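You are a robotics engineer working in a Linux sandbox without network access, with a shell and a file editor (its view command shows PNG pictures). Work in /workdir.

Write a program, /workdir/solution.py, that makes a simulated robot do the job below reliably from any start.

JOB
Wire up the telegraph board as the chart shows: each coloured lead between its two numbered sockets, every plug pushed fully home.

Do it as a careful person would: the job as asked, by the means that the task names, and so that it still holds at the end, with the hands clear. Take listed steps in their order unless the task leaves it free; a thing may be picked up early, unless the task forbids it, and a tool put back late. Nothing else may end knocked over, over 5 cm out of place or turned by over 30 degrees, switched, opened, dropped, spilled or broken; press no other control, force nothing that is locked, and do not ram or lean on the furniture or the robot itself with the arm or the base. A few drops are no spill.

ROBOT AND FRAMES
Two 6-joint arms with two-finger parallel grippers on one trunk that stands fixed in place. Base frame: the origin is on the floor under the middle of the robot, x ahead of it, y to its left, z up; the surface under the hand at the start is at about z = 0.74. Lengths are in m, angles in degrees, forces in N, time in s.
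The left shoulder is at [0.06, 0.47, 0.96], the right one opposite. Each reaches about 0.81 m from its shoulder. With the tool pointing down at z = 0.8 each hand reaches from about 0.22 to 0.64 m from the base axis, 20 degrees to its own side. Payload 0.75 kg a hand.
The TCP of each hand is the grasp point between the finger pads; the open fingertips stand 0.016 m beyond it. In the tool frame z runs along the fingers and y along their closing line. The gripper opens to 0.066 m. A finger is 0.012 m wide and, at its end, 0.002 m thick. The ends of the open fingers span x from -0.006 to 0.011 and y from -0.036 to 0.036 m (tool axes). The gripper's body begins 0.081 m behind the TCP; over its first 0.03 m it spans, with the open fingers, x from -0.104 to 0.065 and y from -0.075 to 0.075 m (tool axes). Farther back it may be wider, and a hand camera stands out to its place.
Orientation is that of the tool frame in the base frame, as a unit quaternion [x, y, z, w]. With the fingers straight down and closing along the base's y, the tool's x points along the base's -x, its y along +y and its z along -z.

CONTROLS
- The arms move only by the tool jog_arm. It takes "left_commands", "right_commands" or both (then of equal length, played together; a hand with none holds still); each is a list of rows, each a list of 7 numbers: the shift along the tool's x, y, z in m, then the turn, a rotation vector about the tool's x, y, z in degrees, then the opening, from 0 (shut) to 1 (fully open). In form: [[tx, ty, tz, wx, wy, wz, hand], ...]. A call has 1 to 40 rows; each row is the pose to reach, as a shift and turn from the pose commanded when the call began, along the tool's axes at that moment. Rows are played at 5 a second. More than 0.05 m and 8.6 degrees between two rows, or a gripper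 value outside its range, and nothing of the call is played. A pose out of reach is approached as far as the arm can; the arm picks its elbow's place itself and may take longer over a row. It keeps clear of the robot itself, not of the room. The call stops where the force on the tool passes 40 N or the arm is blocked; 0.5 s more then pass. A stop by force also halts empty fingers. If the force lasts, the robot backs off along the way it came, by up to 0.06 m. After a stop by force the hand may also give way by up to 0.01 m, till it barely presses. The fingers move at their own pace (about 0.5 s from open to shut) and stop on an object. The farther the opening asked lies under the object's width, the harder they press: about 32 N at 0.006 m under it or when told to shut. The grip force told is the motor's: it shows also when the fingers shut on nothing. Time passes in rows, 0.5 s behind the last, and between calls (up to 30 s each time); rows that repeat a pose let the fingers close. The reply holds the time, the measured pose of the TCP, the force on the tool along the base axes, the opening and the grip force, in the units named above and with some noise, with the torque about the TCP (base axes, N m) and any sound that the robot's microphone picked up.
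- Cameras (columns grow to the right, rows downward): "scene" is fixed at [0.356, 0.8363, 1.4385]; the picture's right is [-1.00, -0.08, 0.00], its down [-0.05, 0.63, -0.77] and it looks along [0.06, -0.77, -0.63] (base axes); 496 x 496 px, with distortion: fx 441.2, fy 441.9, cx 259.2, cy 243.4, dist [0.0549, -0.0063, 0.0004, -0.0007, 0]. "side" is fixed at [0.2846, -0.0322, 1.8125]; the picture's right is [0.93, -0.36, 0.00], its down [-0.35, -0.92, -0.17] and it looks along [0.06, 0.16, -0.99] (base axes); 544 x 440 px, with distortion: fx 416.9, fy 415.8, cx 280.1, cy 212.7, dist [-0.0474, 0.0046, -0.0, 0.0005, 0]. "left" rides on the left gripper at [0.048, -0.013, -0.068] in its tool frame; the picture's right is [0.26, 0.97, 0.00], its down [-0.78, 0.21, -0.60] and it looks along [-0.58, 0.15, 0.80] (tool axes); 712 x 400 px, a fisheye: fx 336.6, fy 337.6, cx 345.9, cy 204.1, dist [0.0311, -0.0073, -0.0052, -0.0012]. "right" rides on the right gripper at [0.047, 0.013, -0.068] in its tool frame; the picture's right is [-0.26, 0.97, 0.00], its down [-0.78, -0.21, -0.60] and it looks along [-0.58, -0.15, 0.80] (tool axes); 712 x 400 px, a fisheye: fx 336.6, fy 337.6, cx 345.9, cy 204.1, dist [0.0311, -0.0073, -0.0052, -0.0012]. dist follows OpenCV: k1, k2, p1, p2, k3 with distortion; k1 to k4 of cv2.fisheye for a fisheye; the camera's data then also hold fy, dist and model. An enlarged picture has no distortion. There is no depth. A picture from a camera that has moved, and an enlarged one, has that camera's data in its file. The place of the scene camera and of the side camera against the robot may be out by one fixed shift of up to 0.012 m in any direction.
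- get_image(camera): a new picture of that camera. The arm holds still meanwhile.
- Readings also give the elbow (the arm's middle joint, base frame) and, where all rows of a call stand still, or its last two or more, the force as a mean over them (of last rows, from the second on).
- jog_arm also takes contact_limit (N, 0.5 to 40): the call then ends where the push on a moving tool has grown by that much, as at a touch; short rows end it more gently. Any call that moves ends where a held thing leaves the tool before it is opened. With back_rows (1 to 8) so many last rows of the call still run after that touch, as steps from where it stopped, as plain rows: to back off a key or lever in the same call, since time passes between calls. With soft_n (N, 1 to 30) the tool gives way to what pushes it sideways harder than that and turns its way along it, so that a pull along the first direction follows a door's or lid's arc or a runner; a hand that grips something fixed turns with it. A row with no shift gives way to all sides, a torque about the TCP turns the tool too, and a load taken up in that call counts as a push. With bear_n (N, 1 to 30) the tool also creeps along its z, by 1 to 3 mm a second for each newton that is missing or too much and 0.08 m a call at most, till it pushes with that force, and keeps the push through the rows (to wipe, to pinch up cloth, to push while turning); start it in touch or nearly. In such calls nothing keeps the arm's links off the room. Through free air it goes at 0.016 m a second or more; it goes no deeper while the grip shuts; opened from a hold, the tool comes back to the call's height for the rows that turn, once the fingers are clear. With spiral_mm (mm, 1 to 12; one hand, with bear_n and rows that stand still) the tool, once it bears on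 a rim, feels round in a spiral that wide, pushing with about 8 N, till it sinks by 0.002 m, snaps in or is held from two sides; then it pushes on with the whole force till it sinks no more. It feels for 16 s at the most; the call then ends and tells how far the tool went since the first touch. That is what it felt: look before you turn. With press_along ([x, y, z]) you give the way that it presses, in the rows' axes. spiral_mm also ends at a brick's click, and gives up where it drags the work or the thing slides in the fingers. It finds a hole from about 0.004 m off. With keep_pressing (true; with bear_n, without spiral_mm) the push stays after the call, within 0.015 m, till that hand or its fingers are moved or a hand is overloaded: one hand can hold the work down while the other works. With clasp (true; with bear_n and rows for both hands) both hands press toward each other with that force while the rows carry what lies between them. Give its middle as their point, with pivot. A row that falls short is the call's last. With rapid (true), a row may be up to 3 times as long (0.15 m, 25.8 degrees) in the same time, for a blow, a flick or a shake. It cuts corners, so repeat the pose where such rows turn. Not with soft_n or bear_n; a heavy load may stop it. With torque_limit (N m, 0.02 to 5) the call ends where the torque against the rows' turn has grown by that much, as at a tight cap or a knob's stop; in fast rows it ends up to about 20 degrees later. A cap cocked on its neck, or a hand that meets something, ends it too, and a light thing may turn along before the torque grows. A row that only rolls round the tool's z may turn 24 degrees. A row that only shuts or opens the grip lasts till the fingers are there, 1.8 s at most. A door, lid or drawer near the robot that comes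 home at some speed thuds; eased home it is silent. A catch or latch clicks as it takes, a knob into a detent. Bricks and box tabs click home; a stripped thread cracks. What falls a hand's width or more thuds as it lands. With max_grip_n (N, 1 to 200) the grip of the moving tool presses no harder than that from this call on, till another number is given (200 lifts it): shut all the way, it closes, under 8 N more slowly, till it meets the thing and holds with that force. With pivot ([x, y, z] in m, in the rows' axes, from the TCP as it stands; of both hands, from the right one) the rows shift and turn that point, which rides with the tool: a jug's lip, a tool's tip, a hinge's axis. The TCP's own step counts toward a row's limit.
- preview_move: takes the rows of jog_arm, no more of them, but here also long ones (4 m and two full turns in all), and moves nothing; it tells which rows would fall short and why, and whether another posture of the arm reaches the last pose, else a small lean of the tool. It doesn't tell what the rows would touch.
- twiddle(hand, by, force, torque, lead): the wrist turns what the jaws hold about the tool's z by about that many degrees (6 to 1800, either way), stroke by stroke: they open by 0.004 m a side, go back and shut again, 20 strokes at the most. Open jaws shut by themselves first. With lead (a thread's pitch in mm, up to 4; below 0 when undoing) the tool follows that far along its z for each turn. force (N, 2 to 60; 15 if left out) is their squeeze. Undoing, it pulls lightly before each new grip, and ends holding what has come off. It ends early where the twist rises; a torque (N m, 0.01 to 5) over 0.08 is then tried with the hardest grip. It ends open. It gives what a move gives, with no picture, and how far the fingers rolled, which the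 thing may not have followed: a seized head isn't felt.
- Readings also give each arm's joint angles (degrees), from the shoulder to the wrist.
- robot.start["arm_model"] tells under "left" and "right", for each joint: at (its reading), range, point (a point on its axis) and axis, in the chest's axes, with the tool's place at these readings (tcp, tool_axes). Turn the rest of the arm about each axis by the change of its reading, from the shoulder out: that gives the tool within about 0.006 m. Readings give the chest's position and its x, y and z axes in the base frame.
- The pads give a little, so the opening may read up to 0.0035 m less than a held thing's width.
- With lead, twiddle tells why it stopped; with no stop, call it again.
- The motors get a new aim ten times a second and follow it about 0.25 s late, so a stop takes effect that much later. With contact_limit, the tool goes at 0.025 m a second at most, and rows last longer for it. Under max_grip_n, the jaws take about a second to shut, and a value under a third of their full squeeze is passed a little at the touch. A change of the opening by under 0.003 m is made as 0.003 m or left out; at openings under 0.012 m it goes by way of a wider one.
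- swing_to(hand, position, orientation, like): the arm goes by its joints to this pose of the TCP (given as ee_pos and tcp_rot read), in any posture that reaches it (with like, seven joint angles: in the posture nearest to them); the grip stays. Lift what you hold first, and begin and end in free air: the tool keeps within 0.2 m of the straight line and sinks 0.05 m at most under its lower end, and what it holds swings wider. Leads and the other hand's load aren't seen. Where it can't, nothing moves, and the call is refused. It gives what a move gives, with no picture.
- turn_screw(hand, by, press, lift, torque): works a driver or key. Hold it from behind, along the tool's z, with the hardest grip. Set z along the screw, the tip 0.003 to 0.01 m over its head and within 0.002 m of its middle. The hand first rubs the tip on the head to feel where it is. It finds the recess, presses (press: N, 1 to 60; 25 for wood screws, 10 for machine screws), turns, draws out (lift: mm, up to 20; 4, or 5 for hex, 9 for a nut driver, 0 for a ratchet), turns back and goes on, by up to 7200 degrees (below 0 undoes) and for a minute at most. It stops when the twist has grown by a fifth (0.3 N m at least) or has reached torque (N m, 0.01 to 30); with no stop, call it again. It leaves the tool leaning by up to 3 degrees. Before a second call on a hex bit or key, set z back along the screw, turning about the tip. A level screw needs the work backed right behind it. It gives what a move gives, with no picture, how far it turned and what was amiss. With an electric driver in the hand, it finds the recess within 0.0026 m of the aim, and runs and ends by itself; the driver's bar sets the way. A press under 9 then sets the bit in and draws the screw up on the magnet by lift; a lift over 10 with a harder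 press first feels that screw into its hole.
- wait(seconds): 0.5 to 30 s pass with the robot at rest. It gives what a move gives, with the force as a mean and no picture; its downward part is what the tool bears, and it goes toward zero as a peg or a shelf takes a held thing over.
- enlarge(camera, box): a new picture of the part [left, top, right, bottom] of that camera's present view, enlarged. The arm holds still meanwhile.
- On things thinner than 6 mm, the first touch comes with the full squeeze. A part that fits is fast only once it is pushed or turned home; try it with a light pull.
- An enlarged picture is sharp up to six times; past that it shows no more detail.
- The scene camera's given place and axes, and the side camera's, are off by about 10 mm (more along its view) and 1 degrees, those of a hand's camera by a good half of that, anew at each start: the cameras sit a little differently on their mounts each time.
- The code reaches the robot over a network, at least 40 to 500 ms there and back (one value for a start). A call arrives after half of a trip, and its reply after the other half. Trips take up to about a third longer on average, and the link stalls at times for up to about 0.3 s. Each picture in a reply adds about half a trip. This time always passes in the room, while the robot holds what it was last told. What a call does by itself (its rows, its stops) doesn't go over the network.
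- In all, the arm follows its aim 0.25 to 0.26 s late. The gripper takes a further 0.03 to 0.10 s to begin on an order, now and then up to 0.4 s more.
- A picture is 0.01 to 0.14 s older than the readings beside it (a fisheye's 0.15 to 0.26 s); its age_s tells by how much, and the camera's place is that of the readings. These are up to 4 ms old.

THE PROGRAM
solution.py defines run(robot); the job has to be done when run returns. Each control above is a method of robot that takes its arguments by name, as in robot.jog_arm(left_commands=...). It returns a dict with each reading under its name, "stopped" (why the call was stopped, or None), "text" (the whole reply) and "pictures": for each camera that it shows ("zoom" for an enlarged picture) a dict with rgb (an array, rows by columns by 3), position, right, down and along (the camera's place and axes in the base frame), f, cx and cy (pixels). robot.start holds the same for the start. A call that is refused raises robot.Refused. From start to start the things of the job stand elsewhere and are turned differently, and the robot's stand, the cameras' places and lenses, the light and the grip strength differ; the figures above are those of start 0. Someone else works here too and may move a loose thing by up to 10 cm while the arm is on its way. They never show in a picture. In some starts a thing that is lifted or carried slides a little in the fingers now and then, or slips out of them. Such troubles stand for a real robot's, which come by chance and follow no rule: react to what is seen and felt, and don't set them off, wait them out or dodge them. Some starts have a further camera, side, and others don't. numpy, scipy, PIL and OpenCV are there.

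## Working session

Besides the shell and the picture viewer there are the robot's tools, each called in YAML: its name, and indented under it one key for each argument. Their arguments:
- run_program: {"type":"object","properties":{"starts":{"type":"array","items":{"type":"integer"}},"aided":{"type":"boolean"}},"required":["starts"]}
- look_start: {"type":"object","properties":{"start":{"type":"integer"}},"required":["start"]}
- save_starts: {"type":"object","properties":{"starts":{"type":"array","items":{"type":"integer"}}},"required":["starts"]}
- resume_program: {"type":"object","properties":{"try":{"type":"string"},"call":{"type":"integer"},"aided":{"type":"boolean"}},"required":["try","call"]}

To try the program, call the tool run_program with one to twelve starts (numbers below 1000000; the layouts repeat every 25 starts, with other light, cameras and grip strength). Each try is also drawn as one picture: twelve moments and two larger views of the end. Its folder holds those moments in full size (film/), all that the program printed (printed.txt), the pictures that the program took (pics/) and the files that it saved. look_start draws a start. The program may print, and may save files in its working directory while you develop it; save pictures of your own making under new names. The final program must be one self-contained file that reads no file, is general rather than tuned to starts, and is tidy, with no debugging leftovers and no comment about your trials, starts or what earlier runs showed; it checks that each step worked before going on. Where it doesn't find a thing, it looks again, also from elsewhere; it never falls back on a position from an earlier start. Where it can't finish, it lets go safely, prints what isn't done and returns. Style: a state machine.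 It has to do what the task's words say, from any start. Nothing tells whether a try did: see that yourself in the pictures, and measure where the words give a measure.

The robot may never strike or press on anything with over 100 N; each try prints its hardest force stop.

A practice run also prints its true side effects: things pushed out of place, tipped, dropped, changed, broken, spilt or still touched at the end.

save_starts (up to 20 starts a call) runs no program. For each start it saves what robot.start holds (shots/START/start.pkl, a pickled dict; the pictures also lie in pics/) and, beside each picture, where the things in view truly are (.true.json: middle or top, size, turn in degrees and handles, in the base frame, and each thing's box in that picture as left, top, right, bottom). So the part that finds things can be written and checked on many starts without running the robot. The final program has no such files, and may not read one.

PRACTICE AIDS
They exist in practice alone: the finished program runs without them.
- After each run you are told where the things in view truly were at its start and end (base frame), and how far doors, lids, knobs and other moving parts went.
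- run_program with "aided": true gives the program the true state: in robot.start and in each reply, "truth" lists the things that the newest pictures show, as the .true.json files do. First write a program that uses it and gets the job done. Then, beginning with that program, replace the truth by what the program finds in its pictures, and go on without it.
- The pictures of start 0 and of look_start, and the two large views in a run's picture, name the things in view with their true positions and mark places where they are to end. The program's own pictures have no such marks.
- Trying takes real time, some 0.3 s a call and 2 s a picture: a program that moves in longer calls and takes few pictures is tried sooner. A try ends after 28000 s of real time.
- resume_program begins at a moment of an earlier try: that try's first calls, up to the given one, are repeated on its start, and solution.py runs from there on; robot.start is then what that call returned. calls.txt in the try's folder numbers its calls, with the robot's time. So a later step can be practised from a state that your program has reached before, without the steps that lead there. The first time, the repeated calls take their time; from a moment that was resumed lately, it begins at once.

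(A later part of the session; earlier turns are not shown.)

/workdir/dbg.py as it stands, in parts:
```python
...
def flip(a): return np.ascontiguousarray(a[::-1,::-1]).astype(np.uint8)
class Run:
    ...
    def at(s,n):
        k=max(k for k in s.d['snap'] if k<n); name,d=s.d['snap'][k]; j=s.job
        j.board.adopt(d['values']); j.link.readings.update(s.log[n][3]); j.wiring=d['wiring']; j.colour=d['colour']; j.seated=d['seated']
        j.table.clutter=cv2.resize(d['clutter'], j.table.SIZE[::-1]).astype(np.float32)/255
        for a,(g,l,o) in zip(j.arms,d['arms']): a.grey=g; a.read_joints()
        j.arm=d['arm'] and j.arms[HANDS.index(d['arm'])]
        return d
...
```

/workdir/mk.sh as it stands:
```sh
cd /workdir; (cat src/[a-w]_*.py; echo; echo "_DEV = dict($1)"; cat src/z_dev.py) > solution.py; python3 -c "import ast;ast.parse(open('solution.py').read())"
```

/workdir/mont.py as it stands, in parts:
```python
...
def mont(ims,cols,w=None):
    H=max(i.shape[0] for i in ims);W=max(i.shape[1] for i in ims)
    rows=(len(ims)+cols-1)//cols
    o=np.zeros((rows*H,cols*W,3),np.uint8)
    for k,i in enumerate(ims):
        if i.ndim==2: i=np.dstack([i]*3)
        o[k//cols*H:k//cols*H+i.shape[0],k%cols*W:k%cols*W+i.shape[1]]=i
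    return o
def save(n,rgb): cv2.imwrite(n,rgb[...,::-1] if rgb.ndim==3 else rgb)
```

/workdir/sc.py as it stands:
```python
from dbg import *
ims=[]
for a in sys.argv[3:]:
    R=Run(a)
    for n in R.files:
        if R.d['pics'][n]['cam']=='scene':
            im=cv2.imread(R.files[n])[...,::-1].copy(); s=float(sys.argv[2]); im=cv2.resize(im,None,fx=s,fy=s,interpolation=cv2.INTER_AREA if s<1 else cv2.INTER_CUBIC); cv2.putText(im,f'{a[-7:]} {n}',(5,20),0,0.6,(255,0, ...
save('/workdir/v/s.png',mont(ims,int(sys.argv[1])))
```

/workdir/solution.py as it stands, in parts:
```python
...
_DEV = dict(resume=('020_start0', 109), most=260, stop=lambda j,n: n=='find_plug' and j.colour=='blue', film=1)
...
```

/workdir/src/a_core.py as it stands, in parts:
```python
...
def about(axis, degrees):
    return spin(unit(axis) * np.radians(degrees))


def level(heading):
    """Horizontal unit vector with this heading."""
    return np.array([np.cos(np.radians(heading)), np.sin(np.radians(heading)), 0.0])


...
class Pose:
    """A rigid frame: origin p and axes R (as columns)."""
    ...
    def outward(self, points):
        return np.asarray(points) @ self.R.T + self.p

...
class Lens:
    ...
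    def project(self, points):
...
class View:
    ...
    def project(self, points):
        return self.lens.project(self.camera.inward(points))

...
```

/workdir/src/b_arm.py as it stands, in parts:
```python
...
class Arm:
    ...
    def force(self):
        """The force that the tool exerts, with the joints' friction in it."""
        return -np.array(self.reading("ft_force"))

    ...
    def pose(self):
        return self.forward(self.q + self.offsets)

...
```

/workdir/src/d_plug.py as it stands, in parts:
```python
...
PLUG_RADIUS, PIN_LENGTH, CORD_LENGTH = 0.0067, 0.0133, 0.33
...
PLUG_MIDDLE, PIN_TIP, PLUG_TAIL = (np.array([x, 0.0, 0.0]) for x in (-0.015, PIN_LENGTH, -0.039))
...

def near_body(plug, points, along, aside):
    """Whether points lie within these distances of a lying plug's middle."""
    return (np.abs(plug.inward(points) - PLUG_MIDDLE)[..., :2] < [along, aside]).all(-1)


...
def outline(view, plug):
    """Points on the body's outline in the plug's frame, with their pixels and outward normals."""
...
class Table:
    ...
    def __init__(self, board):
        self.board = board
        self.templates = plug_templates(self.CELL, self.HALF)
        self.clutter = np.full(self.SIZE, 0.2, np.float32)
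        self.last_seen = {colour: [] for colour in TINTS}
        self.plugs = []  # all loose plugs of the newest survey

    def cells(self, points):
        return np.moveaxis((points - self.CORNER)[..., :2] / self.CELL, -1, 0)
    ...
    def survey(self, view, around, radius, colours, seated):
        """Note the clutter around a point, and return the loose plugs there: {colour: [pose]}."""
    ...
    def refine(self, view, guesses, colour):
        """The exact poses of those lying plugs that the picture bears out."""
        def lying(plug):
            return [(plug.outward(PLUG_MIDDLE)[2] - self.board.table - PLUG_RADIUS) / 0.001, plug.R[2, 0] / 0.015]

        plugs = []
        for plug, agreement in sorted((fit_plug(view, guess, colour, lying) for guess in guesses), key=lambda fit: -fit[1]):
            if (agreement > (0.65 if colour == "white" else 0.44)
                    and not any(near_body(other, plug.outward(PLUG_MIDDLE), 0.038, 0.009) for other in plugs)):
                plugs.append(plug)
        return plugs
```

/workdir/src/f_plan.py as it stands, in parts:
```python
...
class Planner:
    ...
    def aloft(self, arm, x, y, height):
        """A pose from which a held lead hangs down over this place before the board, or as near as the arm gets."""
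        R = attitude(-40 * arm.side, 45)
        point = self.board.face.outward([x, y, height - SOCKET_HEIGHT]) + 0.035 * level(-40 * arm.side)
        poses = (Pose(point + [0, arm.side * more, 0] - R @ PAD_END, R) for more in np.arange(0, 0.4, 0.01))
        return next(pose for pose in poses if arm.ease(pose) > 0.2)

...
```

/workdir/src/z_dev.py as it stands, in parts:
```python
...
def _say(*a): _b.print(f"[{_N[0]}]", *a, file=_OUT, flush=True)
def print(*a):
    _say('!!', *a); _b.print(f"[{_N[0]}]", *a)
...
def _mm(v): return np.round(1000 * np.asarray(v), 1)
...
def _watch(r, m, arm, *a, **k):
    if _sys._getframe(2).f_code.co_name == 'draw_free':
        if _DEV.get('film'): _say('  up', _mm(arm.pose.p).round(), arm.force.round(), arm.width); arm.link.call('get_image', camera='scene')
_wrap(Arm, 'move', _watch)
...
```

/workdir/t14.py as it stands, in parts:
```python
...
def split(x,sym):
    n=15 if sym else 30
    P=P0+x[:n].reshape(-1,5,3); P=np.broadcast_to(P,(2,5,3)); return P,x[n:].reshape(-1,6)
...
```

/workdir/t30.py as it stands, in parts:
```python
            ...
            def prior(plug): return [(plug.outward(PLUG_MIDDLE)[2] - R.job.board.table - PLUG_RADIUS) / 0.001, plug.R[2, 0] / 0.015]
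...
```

```bash
cd /workdir; cat runs/024*/out.txt | cut -c1-220; python3 sc.py 3 1.1 024_start0
```

```text
[113] pick_up green l (22, 0, 0) [451. 106. 748.] h-29 -> [405.  -0. 748.] h-0 cost 0.3
[121]   grasp ('body', np.float64(-0.0145)) w 0.0118 off [ 4.8  0.5 12. ] plug dz -0.7 open 27.8
[123]   hold [ 5.8 12. ] p22.2 -> [ 5.3 11.2] p21.6 ag 0.85/6
[123] draw_free
[124]   up [411.  81. 954.] [-6.  8.  2.] 0.0118
[126]   up [ 409.   81. 1076.] [-1.  2.  5.] 0.0118
[128]   up [ 410.   83. 1196.] [ 6. -6.  6.] 0.0118
[130]   up [ 450.   62. 1194.] [ 8. -8.  7.] 0.0118
[132]   up [341.   8. 917.] [ 2. -6. -1.] 0.0118
[133] lay_down green l (22, 0, 0) [452. 105. 747.] h-29 -> [405.  -0. 748.] h-0 cost 0.3
[143] pick_up green r (22, 0, 0) [402.  -2. 748.] h-0 -> 10 cost 0.0
[153]   grasp ('body', np.float64(-0.0145)) w 0.0118 off [ 3.5 -1.5 12.2] plug dz -0.8 open 28.1
[155]   hold [ 3.4 12.3] p22.1 -> [ 4.5 10.9] p22.3 ag 0.81/6
[158]   hold [ 4.5 10.9] p22.3 -> [ 4.7 10.6] p22.9 ag 0.88/1
[173]   push 10 aim [0. 0.] IN snap n 8 6 ring [ 0.   0.1 -0.2] entry [1.2 0.  0.5] idle 7.0 4.9/11 7.8/6 9.2/9 9.5/16 10.5/22 13.9/14 14.2/22
[176]   gap 10 0.7 [-0.4 -0.3] ag 0.97 ring [-0.   0.   0.3]
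[181] pick_up green r (28, 0, 0) [391.  54. 748.] h85 -> 8 cost 0.2
[191]   grasp ('body', np.float64(-0.0145)) w 0.0118 off [ 5.4  1.8 11.7] plug dz -0.5 open 27.8
[193]   hold [ 5.3 11.6] p28.4 -> [ 6.7 10.3] p28.7 ag 0.85/6
[196]   hold [ 6.7 10.3] p28.7 -> [6.9 9.7] p29.5 ag 0.91/1
[212]   push 8 aim [0. 0.] IN snap n 7 8 ring [ 0.  -0.3 -0.2] entry [-0.9 -1.  -0.5] idle 7.0 2.6/11 3.8/9 5.3/9 8.7/10 9.5/17 10.7/19 12.8/20 14.0/22 15.0/17
[215]   gap 8 -0.2 [-0.1 -1. ] ag 0.93 ring [-0.  -0.   0.2]
[215] cpu 10.919940198 home [1, 3, 8, 10] t 318.3
```

View /workdir/v/s.png

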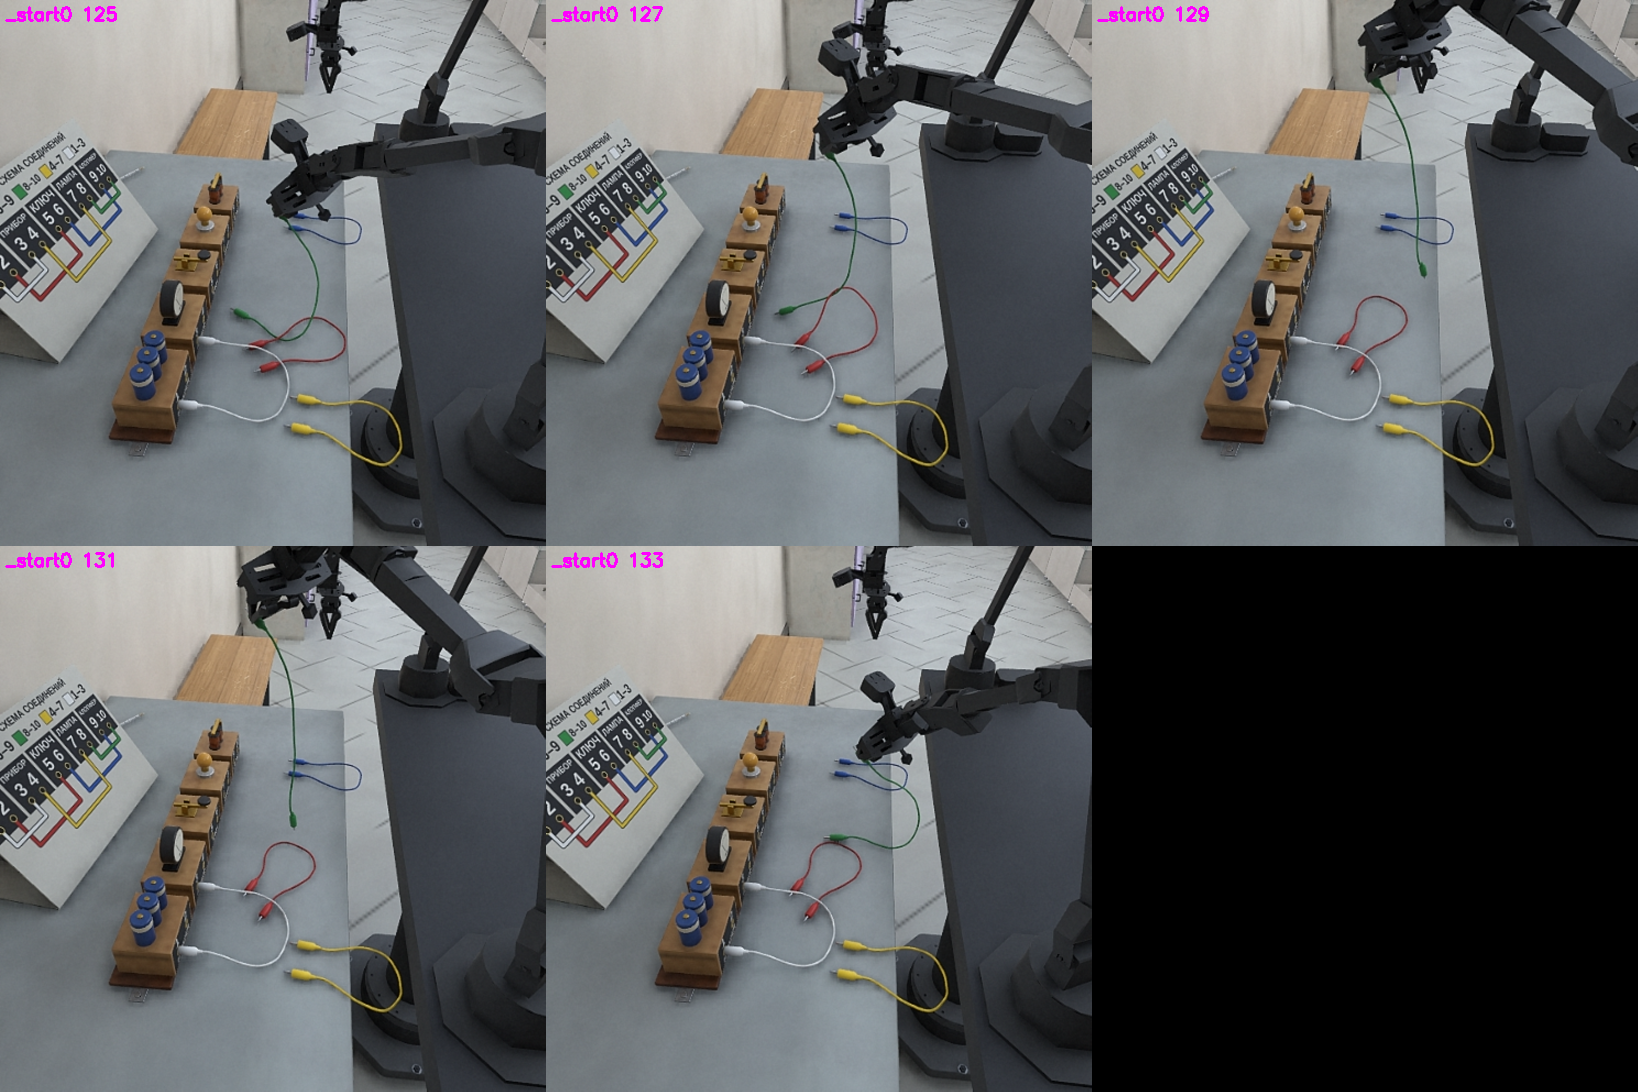

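```bash
cd /workdir && python3 - <<'EOF'
def rep(a,b):
    global s
    assert s.count(a)==1,(s.count(a),a); s=s.replace(a,b)
p='src/f_plan.py'; s=open(p).read()
rep('0.035 * level(-40','0.055 * level(-40')
open(p,'w').write(s)
p='src/d_plug.py'; s=open(p).read()
rep('''        plugs = []
        for plug, agreement in sorted((fit_plug(view, guess, colour, lying) for guess in guesses), key=lambda fit: -fit[1]):
''','''        def propped(plug):
            height = plug.outward(PLUG_MIDDLE)[2] - self.board.table - PLUG_RADIUS
            return [(height - 0.012 * abs(plug.R[2, 0])) / 0.002, plug.R[2, 0] / 0.15]

        def fit(guess):
            flat = fit_plug(view, guess, colour, lying)
            if flat[1] > 0.78 or view.lens.k is not None:
                return flat
            tilted = max((fit_plug(view, guess @ pitched(pitch, back), colour, propped)
                          for pitch in (15, -12) for back in (0, 0.005)), key=lambda fit: fit[1])
            return tilted if tilted[1] > flat[1] + 0.12 else flat

        plugs = []
        for plug, agreement in sorted(map(fit, guesses), key=lambda fit: -fit[1]):
''')
rep('''def near_body(''','''def pitched(degrees, back):
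    """The change of a lying plug's pose that lifts one end (the cord's, if positive) and moves it back."""
    R = about([0, 1, 0], degrees)
    return Pose(PLUG_MIDDLE - R @ PLUG_MIDDLE + [-back, 0, 0.012 * abs(R[2, 0])], R)


def near_body(''')
open(p,'w').write(s)
EOF
cat > t34.py <<'EOF'
from dbg import *
ims=[]
_f=fit_plug
def fit_plug(v,g,c,prior):
    r=_f(v,g,c,prior); L.append((c,prior.__name__,r)); return r
import dbg; dbg.fit_plug=fit_plug
for a in sys.argv[2:]:
    name,ns=a.split(':'); R=Run(name)
    for n in ([n for n in R.files if R.log[n][5]=='pick_up' and R.d['pics'][n]['box']] if ns=='all' else map(int,ns.split(','))):
        v=R.view(n); j=R.job; d=R.at(n); mid=Pose(*d['plan'][1]).outward(PLUG_MIDDLE); L=[]; t=time.time()
        found=j.table.survey(v,mid,0.06,set(j.wiring),j.seated); t=time.time()-t
        res=[(c,k,r) for c,k,r in L if any(r[0] is p for p in j.table.plugs)]
        if ns=='all' and all(k=='lying' for c,k,r in res): continue
        print(name,n,f'{t:.1f}s',[(c,k,round(float(r[1]),2),round(float(np.degrees(np.arcsin(r[0].R[2,0])))),round(1000*float(r[0].outward(PLUG_MIDDLE)[2]-j.board.table-PLUG_RADIUS),1)) for c,k,r in res])
        im=v.rgb.astype(np.uint8).copy()
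        for p in j.table.plugs:
            for q in np.vstack([outline(v,p)[1][::2],v.project(p.outward(PIN_TIP))]): cv2.circle(im,tuple(int(round(x)) for x in q),2,(0,255,255),-1)
        im=cv2.resize(flip(im),None,fx=0.55,fy=0.55,interpolation=cv2.INTER_AREA); cv2.putText(im,f'{name} {n}',(5,20),0,0.5,(255,0,255),2); ims.append(im)
save('v/s.png',mont(ims,int(sys.argv[1])))
EOF
python3 t34.py 4 023_start0:210,241 020_start1:all 020_start2:all 020_start5:all
```

```text
023_start0 210 1.5s [('red', 'propped', 1.0, -11, 2.8), ('green', 'propped', 0.6, -14, -0.1)]
023_start0 241 1.5s [('red', 'propped', 1.0, -9, 1.3), ('green', 'propped', 0.65, -14, -0.5)]
020_start1 252 3.7s [('blue', 'lying', 0.82, 0, 0.4), ('blue', 'propped', 0.47, -4, 1.1)]
020_start1 354 2.0s [('yellow', 'propped', 0.95, -14, 5.3), ('red', 'lying', 0.45, 0, -0.0), ('red', 'lying', 0.68, 0, -0.1)]
020_start2 293 3.7s [('blue', 'lying', 0.85, 0, 0.7), ('blue', 'lying', 0.44, 0, 0.1), ('blue', 'propped', 0.44, -1, 0.5)]
020_start2 376 1.6s [('yellow', 'lying', 1.0, 0, 0.6), ('yellow', 'propped', 1.0, -1, 1.8)]
020_start2 441 1.2s [('red', 'lying', 0.96, 0, 0.1), ('red', 'propped', 0.52, 0, -0.0)]
```

View /workdir/v/s.png

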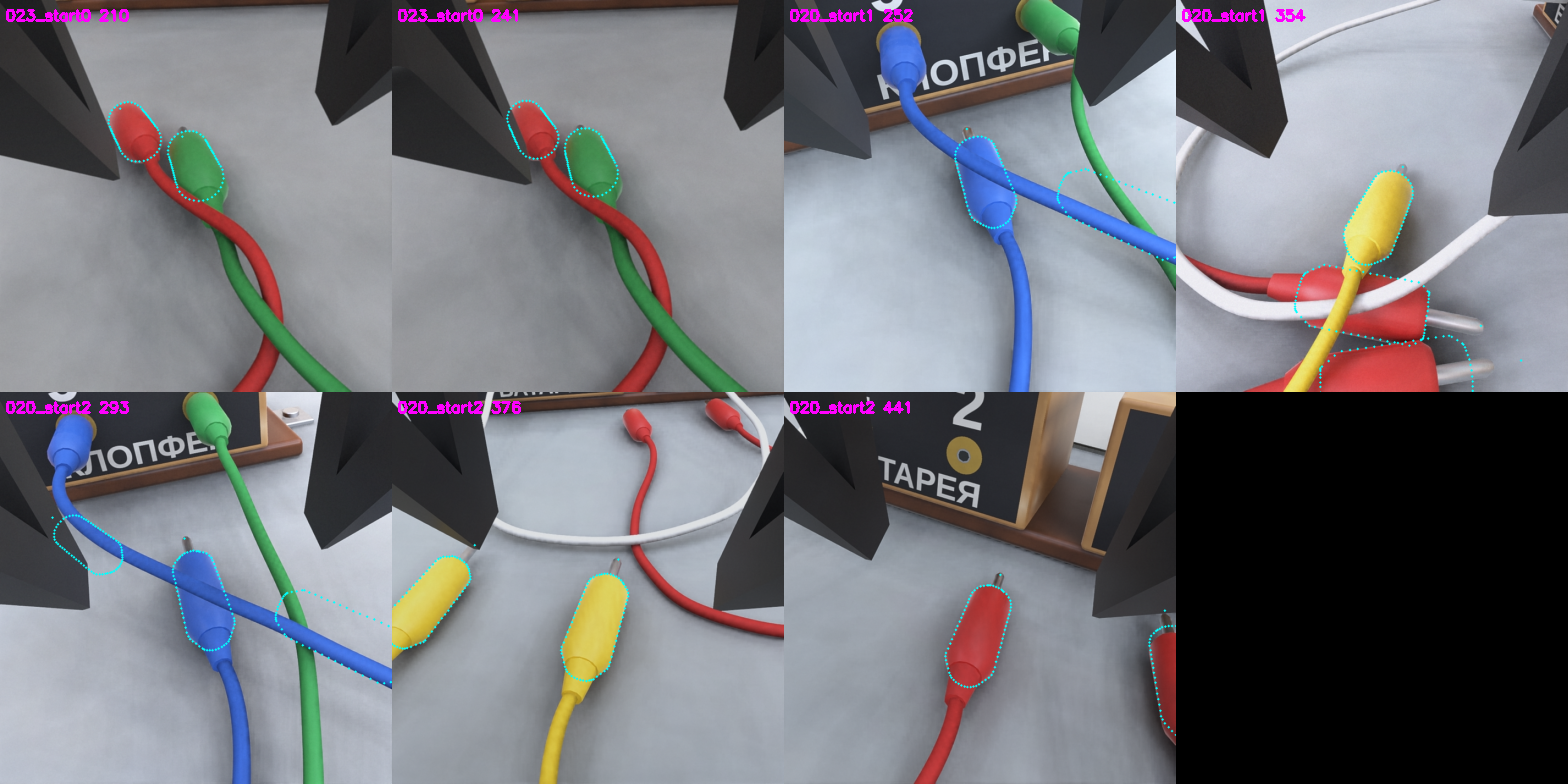

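```bash
cd /workdir && python3 - <<'EOF'
def rep(a,b):
    global s
    assert s.count(a)==1,(s.count(a),a); s=s.replace(a,b)
p='src/d_plug.py'; s=open(p).read()
rep('''            if flat[1] > 0.78 or view.lens.k is not None:''','''            if flat[1] > 0.78 or not close:''')
rep('''        plugs = []
        for plug, agreement in sorted(map''','''        plugs, close = [], view.lens.k is None
        for plug, agreement in sorted(map''')
rep('''(0.65 if colour == "white" else 0.44)''','''(0.65 if colour == "white" else 0.52 if close else 0.44)''')
open(p,'w').write(s)
p='src/z_dev.py'; s=open(p).read()
rep("""if _DEV.get('film'): _say('  up', _mm(arm.pose.p).round(), arm.force.round(), arm.width); arm.link""","""if _DEV.get('film') == 1 or _DEV.get('film') and k.get('pause'): arm.link""")
open(p,'w').write(s)
EOF
cat > sm.py <<'EOF'
import sys,glob,re
for a in sys.argv[1:]:
    for d in sorted(glob.glob(f'/workdir/runs/{a}*')):
        L=open(d+'/out.txt').read().splitlines()
        print(d.split('/')[-1], 'relays',sum(' lay_down ' in l for l in L),'|',L[-1][:110])
        for l in L:
            if re.search(r"!!|JAM|SILENT|HEARD|'cord'|'pin'|Trace|Error|gap \d+ None",l): print('   ',l[:190])
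EOF
sh mk.sh "most=1000, film=2"
```

```text
(no output)
```

run_program:
  starts: [33,38,43,46,48,29]

```text
start 33: the program ran to its end; ended at 965 s after 585 calls; force stops 0; side effects: none; picture: runs/025_start33/film.png
truly, at the start (base frame, m): red lead middle [0.299, 0.2, 0.743]; red plug middle [0.413, 0.25, 0.746], turned -78.0 degrees; red plug middle [0.404, 0.173, 0.747], turned -88.0 degrees; blue lead middle [0.313, -0.262, 0.743]; blue plug middle [0.4, -0.189, 0.746], turned -64.0 degrees; blue plug middle [0.425, -0.24, 0.746], turned -64.0 degrees; green lead middle [0.334, 0.091, 0.743]; green plug middle [0.442, 0.144, 0.746], turned -84.0 degrees; green plug middle [0.443, 0.0, 0.747], turned -115.0 degrees; yellow lead middle [0.309, 0.368, 0.743]; yellow plug middle [0.417, 0.403, 0.746], turned -86.0 degrees; yellow plug middle [0.421, 0.347, 0.746], turned -86.0 degrees; white lead middle [0.382, 0.041, 0.743]; white plug middle [0.495, 0.031, 0.746], turned -110.0 degrees; white plug middle [0.476, -0.023, 0.746], turned -109.0 degrees
truly, at the end (base frame, m): red lead middle [0.432, 0.233, 0.756]; red plug middle [0.532, 0.344, 0.776], turned -89.0 degrees; red plug middle [0.532, 0.126, 0.776], turned -90.0 degrees; blue lead middle [0.436, -0.024, 0.768]; blue plug middle [0.532, -0.144, 0.776], turned -90.0 degrees; blue plug middle [0.532, 0.074, 0.776], turned 90.0 degrees; green lead middle [0.425, -0.125, 0.76]; green plug middle [0.532, -0.061, 0.776], turned -90.0 degrees; green plug middle [0.532, -0.196, 0.776], turned -90.0 degrees; yellow lead middle [0.448, 0.079, 0.761]; yellow plug middle [0.532, -0.009, 0.776], turned 90.0 degrees; yellow plug middle [0.532, 0.209, 0.776], turned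 -90.0 degrees; white lead middle [0.425, 0.331, 0.755]; white plug middle [0.532, 0.396, 0.776], turned -90.0 degrees; white plug middle [0.532, 0.261, 0.776], turned -90.0 degrees
[102] pick_up: the plug does not sit in the fingers as it should

start 38: the program ran to its end; ended at 1385 s after 1010 calls; force stops 8, the hardest at 44 N; side effects: none; picture: runs/025_start38/film.png
truly, at the start (base frame, m): red lead middle [0.305, 0.152, 0.743]; red plug middle [0.396, 0.221, 0.746], turned -66.0 degrees; red plug middle [0.417, 0.169, 0.747], turned -67.0 degrees; blue lead middle [0.379, -0.254, 0.743]; blue plug middle [0.485, -0.214, 0.746], turned -84.0 degrees; blue plug middle [0.491, -0.27, 0.746], turned -84.0 degrees; green lead middle [0.376, 0.047, 0.744]; green plug middle [0.48, 0.086, 0.746], turned -87.0 degrees; green plug middle [0.49, 0.03, 0.746], turned -81.0 degrees; yellow lead middle [0.342, 0.357, 0.743]; yellow plug middle [0.45, 0.39, 0.746], turned -88.0 degrees; yellow plug middle [0.453, 0.334, 0.746], turned -88.0 degrees; white lead middle [0.303, 0.047, 0.744]; white plug middle [0.41, 0.018, 0.746], turned -120.0 degrees; white plug middle [0.387, -0.03, 0.746], turned -118.0 degrees
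truly, at the end (base frame, m): red lead middle [0.432, 0.236, 0.754]; red plug middle [0.532, 0.344, 0.776], turned -90.0 degrees; red plug middle [0.53, 0.126, 0.776], turned -90.0 degrees; blue lead middle [0.498, -0.013, 0.772]; blue plug middle [0.532, -0.144, 0.776], turned -91.0 degrees; blue plug middle [0.532, 0.074, 0.776], turned -89.0 degrees; green lead middle [0.425, -0.121, 0.756]; green plug middle [0.532, -0.196, 0.776], turned 90.0 degrees; green plug middle [0.532, -0.061, 0.776], turned 90.0 degrees; yellow lead middle [0.489, 0.088, 0.762]; yellow plug middle [0.532, 0.209, 0.776], turned -88.0 degrees; yellow plug middle [0.531, -0.009, 0.776], turned -90.0 degrees; white lead middle [0.433, 0.301, 0.77]; white plug middle [0.532, 0.261, 0.776], turned 90.0 degrees; white plug middle [0.532, 0.396, 0.776], turned -90.0 degrees; wiring chart middle [0.823, -0.007, 0.873], turned -94.0 degrees
[109] find_plug: no white plug was found within reach
[132] find_plug: no white plug was found within reach
[155] find_plug: no white plug was found within reach
[178] find_plug: no white plug was found within reach
[201] find_plug: no white plug was found within reach
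[217] pick_up: the plug does not sit in the fingers as it should
[667] confirm: the plug does not go home in socket 7
[719] pick_up: the plug does not lie as planned
[736] pick_up: the fingers shut to 13.3 mm, which is not a plug
[875] confirm: the plug does not go home in socket 5
[1010] confirm: the plug does not go home in socket 5

start 43: the program ran to its end; ended at 1213 s after 610 calls; force stops 0; side effects: none; picture: runs/025_start43/film.png
truly, at the start (base frame, m): red lead middle [0.381, 0.259, 0.743]; red plug middle [0.491, 0.233, 0.746], turned -118.0 degrees; red plug middle [0.465, 0.183, 0.746], turned -118.0 degrees; blue lead middle [0.383, -0.112, 0.743]; blue plug middle [0.492, -0.145, 0.746], turned -122.0 degrees; blue plug middle [0.463, -0.193, 0.746], turned -122.0 degrees; green lead middle [0.333, 0.026, 0.743]; green plug middle [0.434, 0.076, 0.746], turned -78.0 degrees; green plug middle [0.447, 0.022, 0.747], turned -80.0 degrees; yellow lead middle [0.347, 0.318, 0.744]; yellow plug middle [0.456, 0.352, 0.746], turned -87.0 degrees; yellow plug middle [0.458, 0.295, 0.746], turned -87.0 degrees; white lead middle [0.357, -0.026, 0.744]; white plug middle [0.471, -0.035, 0.746], turned -109.0 degrees; white plug middle [0.451, -0.088, 0.746], turned -107.0 degrees
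truly, at the end (base frame, m): red lead middle [0.436, 0.222, 0.766]; red plug middle [0.532, 0.126, 0.776], turned 91.0 degrees; red plug middle [0.532, 0.344, 0.776], turned -90.0 degrees; blue lead middle [0.436, -0.132, 0.76]; blue plug middle [0.42, -0.058, 0.749], turned 146.0 degrees; blue plug middle [0.531, -0.144, 0.776], turned -90.0 degrees; green lead middle [0.442, -0.132, 0.763]; green plug middle [0.531, -0.061, 0.776], turned 90.0 degrees; green plug middle [0.532, -0.196, 0.776], turned 90.0 degrees; yellow lead middle [0.449, 0.079, 0.763]; yellow plug middle [0.532, -0.009, 0.776], turned 90.0 degrees; yellow plug middle [0.532, 0.209, 0.776], turned -90.0 degrees; white lead middle [0.448, 0.34, 0.755]; white plug middle [0.532, 0.261, 0.776], turned -90.0 degrees; white plug middle [0.531, 0.396, 0.776], turned -90.0 degrees
[295] pick_up: the plug does not lie as planned
[304] pick_up: the plug does not lie as planned
[313] pick_up: the plug does not lie as planned
[322] pick_up: the plug does not lie as planned
[507] pick_up: the plug does not lie as planned
[516] pick_up: the plug does not lie as planned
[525] pick_up: the plug does not lie as planned
[534] pick_up: the plug does not lie as planned
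[543] pick_up: the plug does not lie as planned
[552] pick_up: the plug does not lie as planned
[561] pick_up: the plug does not lie as planned
[570] pick_up: the plug does not lie as planned
[579] pick_up: the plug does not lie as planned
[588] pick_up: the plug does not lie as planned
[610] Not done: the blue plug is not home in socket 6.

start 46: the program ran to its end; ended at 741 s after 485 calls; force stops 0; side effects: none; picture: runs/025_start46/film.png
truly, at the start (base frame, m): red lead middle [0.367, 0.285, 0.744]; red plug middle [0.466, 0.341, 0.747], turned -75.0 degrees; red plug middle [0.481, 0.287, 0.746], turned -75.0 degrees; blue lead middle [0.321, -0.101, 0.743]; blue plug middle [0.433, -0.116, 0.746], turned -112.0 degrees; blue plug middle [0.412, -0.168, 0.746], turned -112.0 degrees; green lead middle [0.335, 0.11, 0.744]; green plug middle [0.435, 0.162, 0.746], turned -77.0 degrees; green plug middle [0.448, 0.107, 0.746], turned -77.0 degrees; yellow lead middle [0.374, 0.361, 0.743]; yellow plug middle [0.444, 0.45, 0.746], turned -53.0 degrees; yellow plug middle [0.479, 0.406, 0.746], turned -53.0 degrees; white lead middle [0.371, 0.062, 0.743]; white plug middle [0.481, 0.036, 0.746], turned -118.0 degrees; white plug middle [0.455, -0.014, 0.746], turned -118.0 degrees
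truly, at the end (base frame, m): red lead middle [0.436, 0.273, 0.766]; red plug middle [0.532, 0.176, 0.776], turned 90.0 degrees; red plug middle [0.532, 0.394, 0.776], turned -90.0 degrees; blue lead middle [0.433, 0.016, 0.755]; blue plug middle [0.532, 0.124, 0.776], turned -90.0 degrees; blue plug middle [0.532, -0.094, 0.776], turned -90.0 degrees; green lead middle [0.448, -0.092, 0.76]; green plug middle [0.532, -0.146, 0.776], turned -90.0 degrees; green plug middle [0.531, -0.011, 0.776], turned -90.0 degrees; yellow lead middle [0.447, 0.13, 0.763]; yellow plug middle [0.532, 0.041, 0.776], turned 90.0 degrees; yellow plug middle [0.532, 0.259, 0.776], turned -90.0 degrees; white lead middle [0.424, 0.378, 0.756]; white plug middle [0.532, 0.446, 0.776], turned -90.0 degrees; white plug middle [0.531, 0.311, 0.776], turned -90.0 degrees

start 48: the program ran to its end; ended at 779 s after 511 calls; force stops 0; side effects: none; picture: runs/025_start48/film.png
truly, at the start (base frame, m): red lead middle [0.364, 0.311, 0.743]; red plug middle [0.476, 0.293, 0.746], turned -113.0 degrees; red plug middle [0.454, 0.242, 0.746], turned -113.0 degrees; blue lead middle [0.39, -0.174, 0.743]; blue plug middle [0.502, -0.156, 0.746], turned -95.0 degrees; blue plug middle [0.497, -0.212, 0.746], turned -95.0 degrees; green lead middle [0.346, 0.04, 0.744]; green plug middle [0.442, 0.102, 0.746], turned -74.0 degrees; green plug middle [0.458, 0.049, 0.747], turned -74.0 degrees; yellow lead middle [0.352, 0.389, 0.744]; yellow plug middle [0.443, 0.454, 0.746], turned -67.0 degrees; yellow plug middle [0.466, 0.405, 0.747], turned -72.0 degrees; white lead middle [0.367, 0.0, 0.743]; white plug middle [0.481, 0.005, 0.746], turned -101.0 degrees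; white plug middle [0.467, -0.049, 0.746], turned -102.0 degrees
truly, at the end (base frame, m): red lead middle [0.436, 0.222, 0.766]; red plug middle [0.532, 0.126, 0.776], turned 91.0 degrees; red plug middle [0.532, 0.344, 0.776], turned -90.0 degrees; blue lead middle [0.439, -0.021, 0.767]; blue plug middle [0.53, -0.144, 0.776], turned -90.0 degrees; blue plug middle [0.532, 0.074, 0.776], turned 90.0 degrees; green lead middle [0.427, -0.142, 0.769]; green plug middle [0.532, -0.196, 0.776], turned 90.0 degrees; green plug middle [0.532, -0.061, 0.776], turned -90.0 degrees; yellow lead middle [0.449, 0.08, 0.765]; yellow plug middle [0.532, -0.009, 0.776], turned 89.0 degrees; yellow plug middle [0.532, 0.209, 0.776], turned -90.0 degrees; white lead middle [0.447, 0.325, 0.759]; white plug middle [0.532, 0.261, 0.776], turned -90.0 degrees; white plug middle [0.532, 0.396, 0.776], turned -90.0 degrees

start 29: the program ran to its end; ended at 744 s after 563 calls; force stops 0; side effects: none; picture: runs/025_start29/film.png
truly, at the start (base frame, m): red lead middle [0.365, 0.317, 0.744]; red plug middle [0.478, 0.325, 0.746], turned -100.0 degrees; red plug middle [0.468, 0.27, 0.746], turned -101.0 degrees; blue lead middle [0.274, -0.079, 0.743]; blue plug middle [0.387, -0.081, 0.747], turned -105.0 degrees; blue plug middle [0.373, -0.135, 0.746], turned -105.0 degrees; green lead middle [0.33, 0.097, 0.743]; green plug middle [0.432, 0.146, 0.746], turned -78.0 degrees; green plug middle [0.443, 0.091, 0.746], turned -78.0 degrees; yellow lead middle [0.336, 0.384, 0.743]; yellow plug middle [0.424, 0.455, 0.746], turned -65.0 degrees; yellow plug middle [0.448, 0.405, 0.747], turned -66.0 degrees; white lead middle [0.322, -0.017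, 0.743]; white plug middle [0.417, 0.045, 0.746], turned -71.0 degrees; white plug middle [0.435, -0.008, 0.746], turned -71.0 degrees
truly, at the end (base frame, m): red lead middle [0.436, 0.273, 0.766]; red plug middle [0.532, 0.176, 0.776], turned 89.0 degrees; red plug middle [0.532, 0.394, 0.776], turned -90.0 degrees; blue lead middle [0.433, 0.015, 0.755]; blue plug middle [0.532, 0.124, 0.776], turned -90.0 degrees; blue plug middle [0.532, -0.094, 0.776], turned -90.0 degrees; green lead middle [0.424, -0.087, 0.755]; green plug middle [0.531, -0.011, 0.776], turned -89.0 degrees; green plug middle [0.532, -0.146, 0.776], turned -90.0 degrees; yellow lead middle [0.447, 0.13, 0.764]; yellow plug middle [0.532, 0.041, 0.776], turned 90.0 degrees; yellow plug middle [0.532, 0.259, 0.776], turned -90.0 degrees; white lead middle [0.424, 0.38, 0.757]; white plug middle [0.532, 0.446, 0.776], turned -90.0 degrees; white plug middle [0.532, 0.311, 0.776], turned -90.0 degrees
[128] pick_up: another cord is caught on the plug
[197] pick_up: another cord is caught on the plug
[224] pick_up: the plug does not sit in the fingers as it should
```

```bash
cd /workdir; python3 sm.py 025
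```

```text
025_start29 relays 5 | [563] cpu 72.169078416 home [1, 2, 3, 4, 5, 6, 7, 8, 9, 10] t 743.7
    [128] !! pick_up: another cord is caught on the plug
    [197] !! pick_up: another cord is caught on the plug
    [224] !! pick_up: the plug does not sit in the fingers as it should
    [245]   grasp ('pin', 0.012) w 0.0019 off [28.5 -1.4  0.2] plug dz -0.9 open 13.7
    [385]   grasp ('pin', 0.012) w 0.0019 off [25.6  1.  -5.1] plug dz 4.9 open 13.7
025_start33 relays 4 | [585] cpu 76.04542349200001 home [1, 2, 3, 4, 5, 6, 7, 8, 9, 10] t 964.9
    [102] !! pick_up: the plug does not sit in the fingers as it should
    [128]   grasp ('cord', -0.04) w 0.0024 off [-21.6   1.9  19.4] plug dz 0.7 open 18.0
    [169]   push 1 aim [0. 0.] IN SILENT n 5 10 ring [ 0.  -0.3 -0.1] entry [-0.2 -0.5 -1.2] idle 5.0 -0.2/10 0.5/15 0.7/15 5.2/12 6.1/17 7.2/20 7.2/26 7.3/25 8.2/23 8.6/27 17.6/19
    [441]   grasp ('pin', 0.012) w 0.0022 off [24.2  1.2 -3. ] plug dz 4.4 open 13.8
025_start38 relays 5 | [1010] cpu 168.973447998 home [1, 2, 3, 4, 6, 7, 8, 9, 10] t 1384.7
    [109] !! find_plug: no white plug was found within reach
    [132] !! find_plug: no white plug was found within reach
    [155] !! find_plug: no white plug was found within reach
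    [178] !! find_plug: no white plug was found within reach
    [201] !! find_plug: no white plug was found within reach
    [217] !! pick_up: the plug does not sit in the fingers as it should
    [325]   push 8 aim [0. 0.] JAM SILENT n 7 3 ring [-0.   0.1 -0.1] entry [ 0.7 -0.4 -0.6] idle 6.0 1.9/12 2.0/8 2.1/15 2.3/21
    [565]   push 7 aim [0. 0.] IN SILENT n 8 7 ring [ 0.   0.  -0.5] entry [-1.7  0.   0.6] idle 5.0 4.2/7 5.5/6 6.8/12 7.4/15 10.7/13 11.9/16 12.2/21 12.6/20
    [585]   push 7 aim [0. 0.] IN SILENT n 0 6 ring [-0.   0.1  0.1] entry [10.8 -1.   0.4] idle 12.0 10.9/12 10.8/14 11.0/20 11.9/21 12.0/26 11.8/24
    [601]   push 7 aim [0. 0.] IN SILENT n 0 5 ring [-0.   0.1  0.1] entry [11.  -1.9  0.7] idle 13.0 11.1/13 11.0/15 11.1/16 11.2/20 11.2/26
    [626]   push 7 aim [0. 0.] IN SILENT n 0 11 ring [-0.  -0.1  0. ] entry [11.4 -1.  -0. ] idle 8.0 11.4/8 11.4/12 11.4/15 11.5/22 11.8/28 11.7/26 11.8/21 11.7/6 11.9/10 12.0/16 11.9/22
    [646]   push 7 aim [0. 0.] IN SILENT n 0 6 ring None entry [10.8 -0.7  0.3] idle 11.0 11.0/11 10.8/17 10.9/19 12.0/21 12.4/27 12.5/29
    [667] !! confirm: the plug does not go home in socket 7
    [682] HEARD thud
    [719] !! pick_up: the plug does not lie as planned
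    [736] !! pick_up: the fingers shut to 13.3 mm, which is not a plug
    [774]   push 5 aim [0. 0.] IN SILENT n 8 11 ring [0.  0.1 0. ] entry [-1.3  0.1  0.4] idle 7.0 3.4/13 4.2/13 7.5/10 8.3/18 8.6/20 10.2/17 10.6/22 11.8/31 12.0/27 12.4/18 12.7/24 13.0/29
    [795]   push 5 aim [0. 0.] IN SILENT n 0 10 ring [-0.  -0.1  0.2] entry [11.  -1.2 -0.1] idle 13.0 11.1/13 11.0/18 11.0/14 11.6/22 11.2/29 11.3/28 11.4/20 11.4/24 11.8/30 12.1/38
    [836]   push 5 aim [0. 0.] IN SILENT n 0 10 ring None entry [ 9.8 -1.  -0.2] idle 10.0 9.8/10 10.2/20 10.6/15 11.5/21 11.3/32 11.3/28 11.5/20 11.3/23 11.6/30 11.8/36
    [858]   push 5 aim [0. 0.] IN SILENT n 0 9 ring None entry [10.7 -0.6 -0.3] idle 9.0 10.7/9 10.8/17 10.9/19 11.2/24 11.0/33 11.1/29 11.2/21 11.5/24 12.3/30
    [873]   push 5 aim [0. 0.] IN SILENT n 0 4 ring None entry [10.2 -0.4 -0.2] idle 14.0 10.2/14 10.4/15 10.5/21 11.5/24
    [875] !! confirm: the plug does not go home in socket 5
    [935]   push 5 aim [0. 0.] IN SILENT n 0 9 ring None entry [11.7 -1.7 -0.2] idle 15.0 11.8/15 11.7/18 11.9/22 12.4/21 12.4/32 12.5/27 12.7/20 12.7/24 13.7/31
    [958]   push 5 aim [0. 0.] IN SILENT n 0 10 ring None entry [11.3 -0.6 -0.2] idle 8.0 11.3/8 11.4/18 11.4/17 12.2/22 11.9/31 12.0/27 12.0/18 12.0/24 14.1/27 14.4/30
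    [973]   push 5 aim [0. 0.] IN SILENT n 0 4 ring None entry [ 9.9 -0.5 -0.3] idle 11.0 9.9/11 10.5/14 11.6/20 11.6/24
    [988]   push 5 aim [0. 0.] IN SILENT n 0 4 ring None entry [10.3 -1.1 -0.2] idle 10.0 10.3/10 10.7/13 11.5/19 12.3/25
    [1008]   push 5 aim [0. 0.] IN SILENT n 0 9 ring None entry [11.7 -1.2  0.5] idle 14.0 11.7/14 11.7/13 11.8/22 12.1/20 11.7/30 11.9/28 12.1/14 12.1/23 12.6/27
    [1010] !! confirm: the plug does not go home in socket 5
025_start43 relays 2 | [610] cpu 183.393920749 home [1, 2, 3, 4, 5, 7, 8, 9, 10] t 1213.4
    [213]   grasp ('cord', -0.04) w 0.0017 off [-20.1  -0.8  21.2] plug dz 0.4 open 17.4
    [295] !! pick_up: the plug does not lie as planned
    [304] !! pick_up: the plug does not lie as planned
    [313] !! pick_up: the plug does not lie as planned
    [322] !! pick_up: the plug does not lie as planned
    [507] !! pick_up: the plug does not lie as planned
    [516] !! pick_up: the plug does not lie as planned
    [525] !! pick_up: the plug does not lie as planned
    [534] !! pick_up: the plug does not lie as planned
    [543] !! pick_up: the plug does not lie as planned
    [552] !! pick_up: the plug does not lie as planned
    [561] !! pick_up: the plug does not lie as planned
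    [570] !! pick_up: the plug does not lie as planned
    [579] !! pick_up: the plug does not lie as planned
    [588] !! pick_up: the plug does not lie as planned
    [610] !! Not done: the blue plug is not home in socket 6.
025_start46 relays 2 | [485] cpu 64.672605489 home [1, 2, 3, 4, 5, 6, 7, 8, 9, 10] t 741.2
    [353]   grasp ('pin', 0.012) w 0.0021 off [24.4 -0.2 -4.7] plug dz 4.2 open 13.6
025_start48 relays 1 | [511] cpu 65.169325552 home [1, 2, 3, 4, 5, 6, 7, 8, 9, 10] t 778.6
    [393]   push 7 aim [0. 0.] JAM SILENT n 6 3 ring [ 0.   0.4 -0.1] entry [ 0.1 -0.6  0.5] idle 6.0 0.8/11 1.8/6 3.0/10 4.4/15
```

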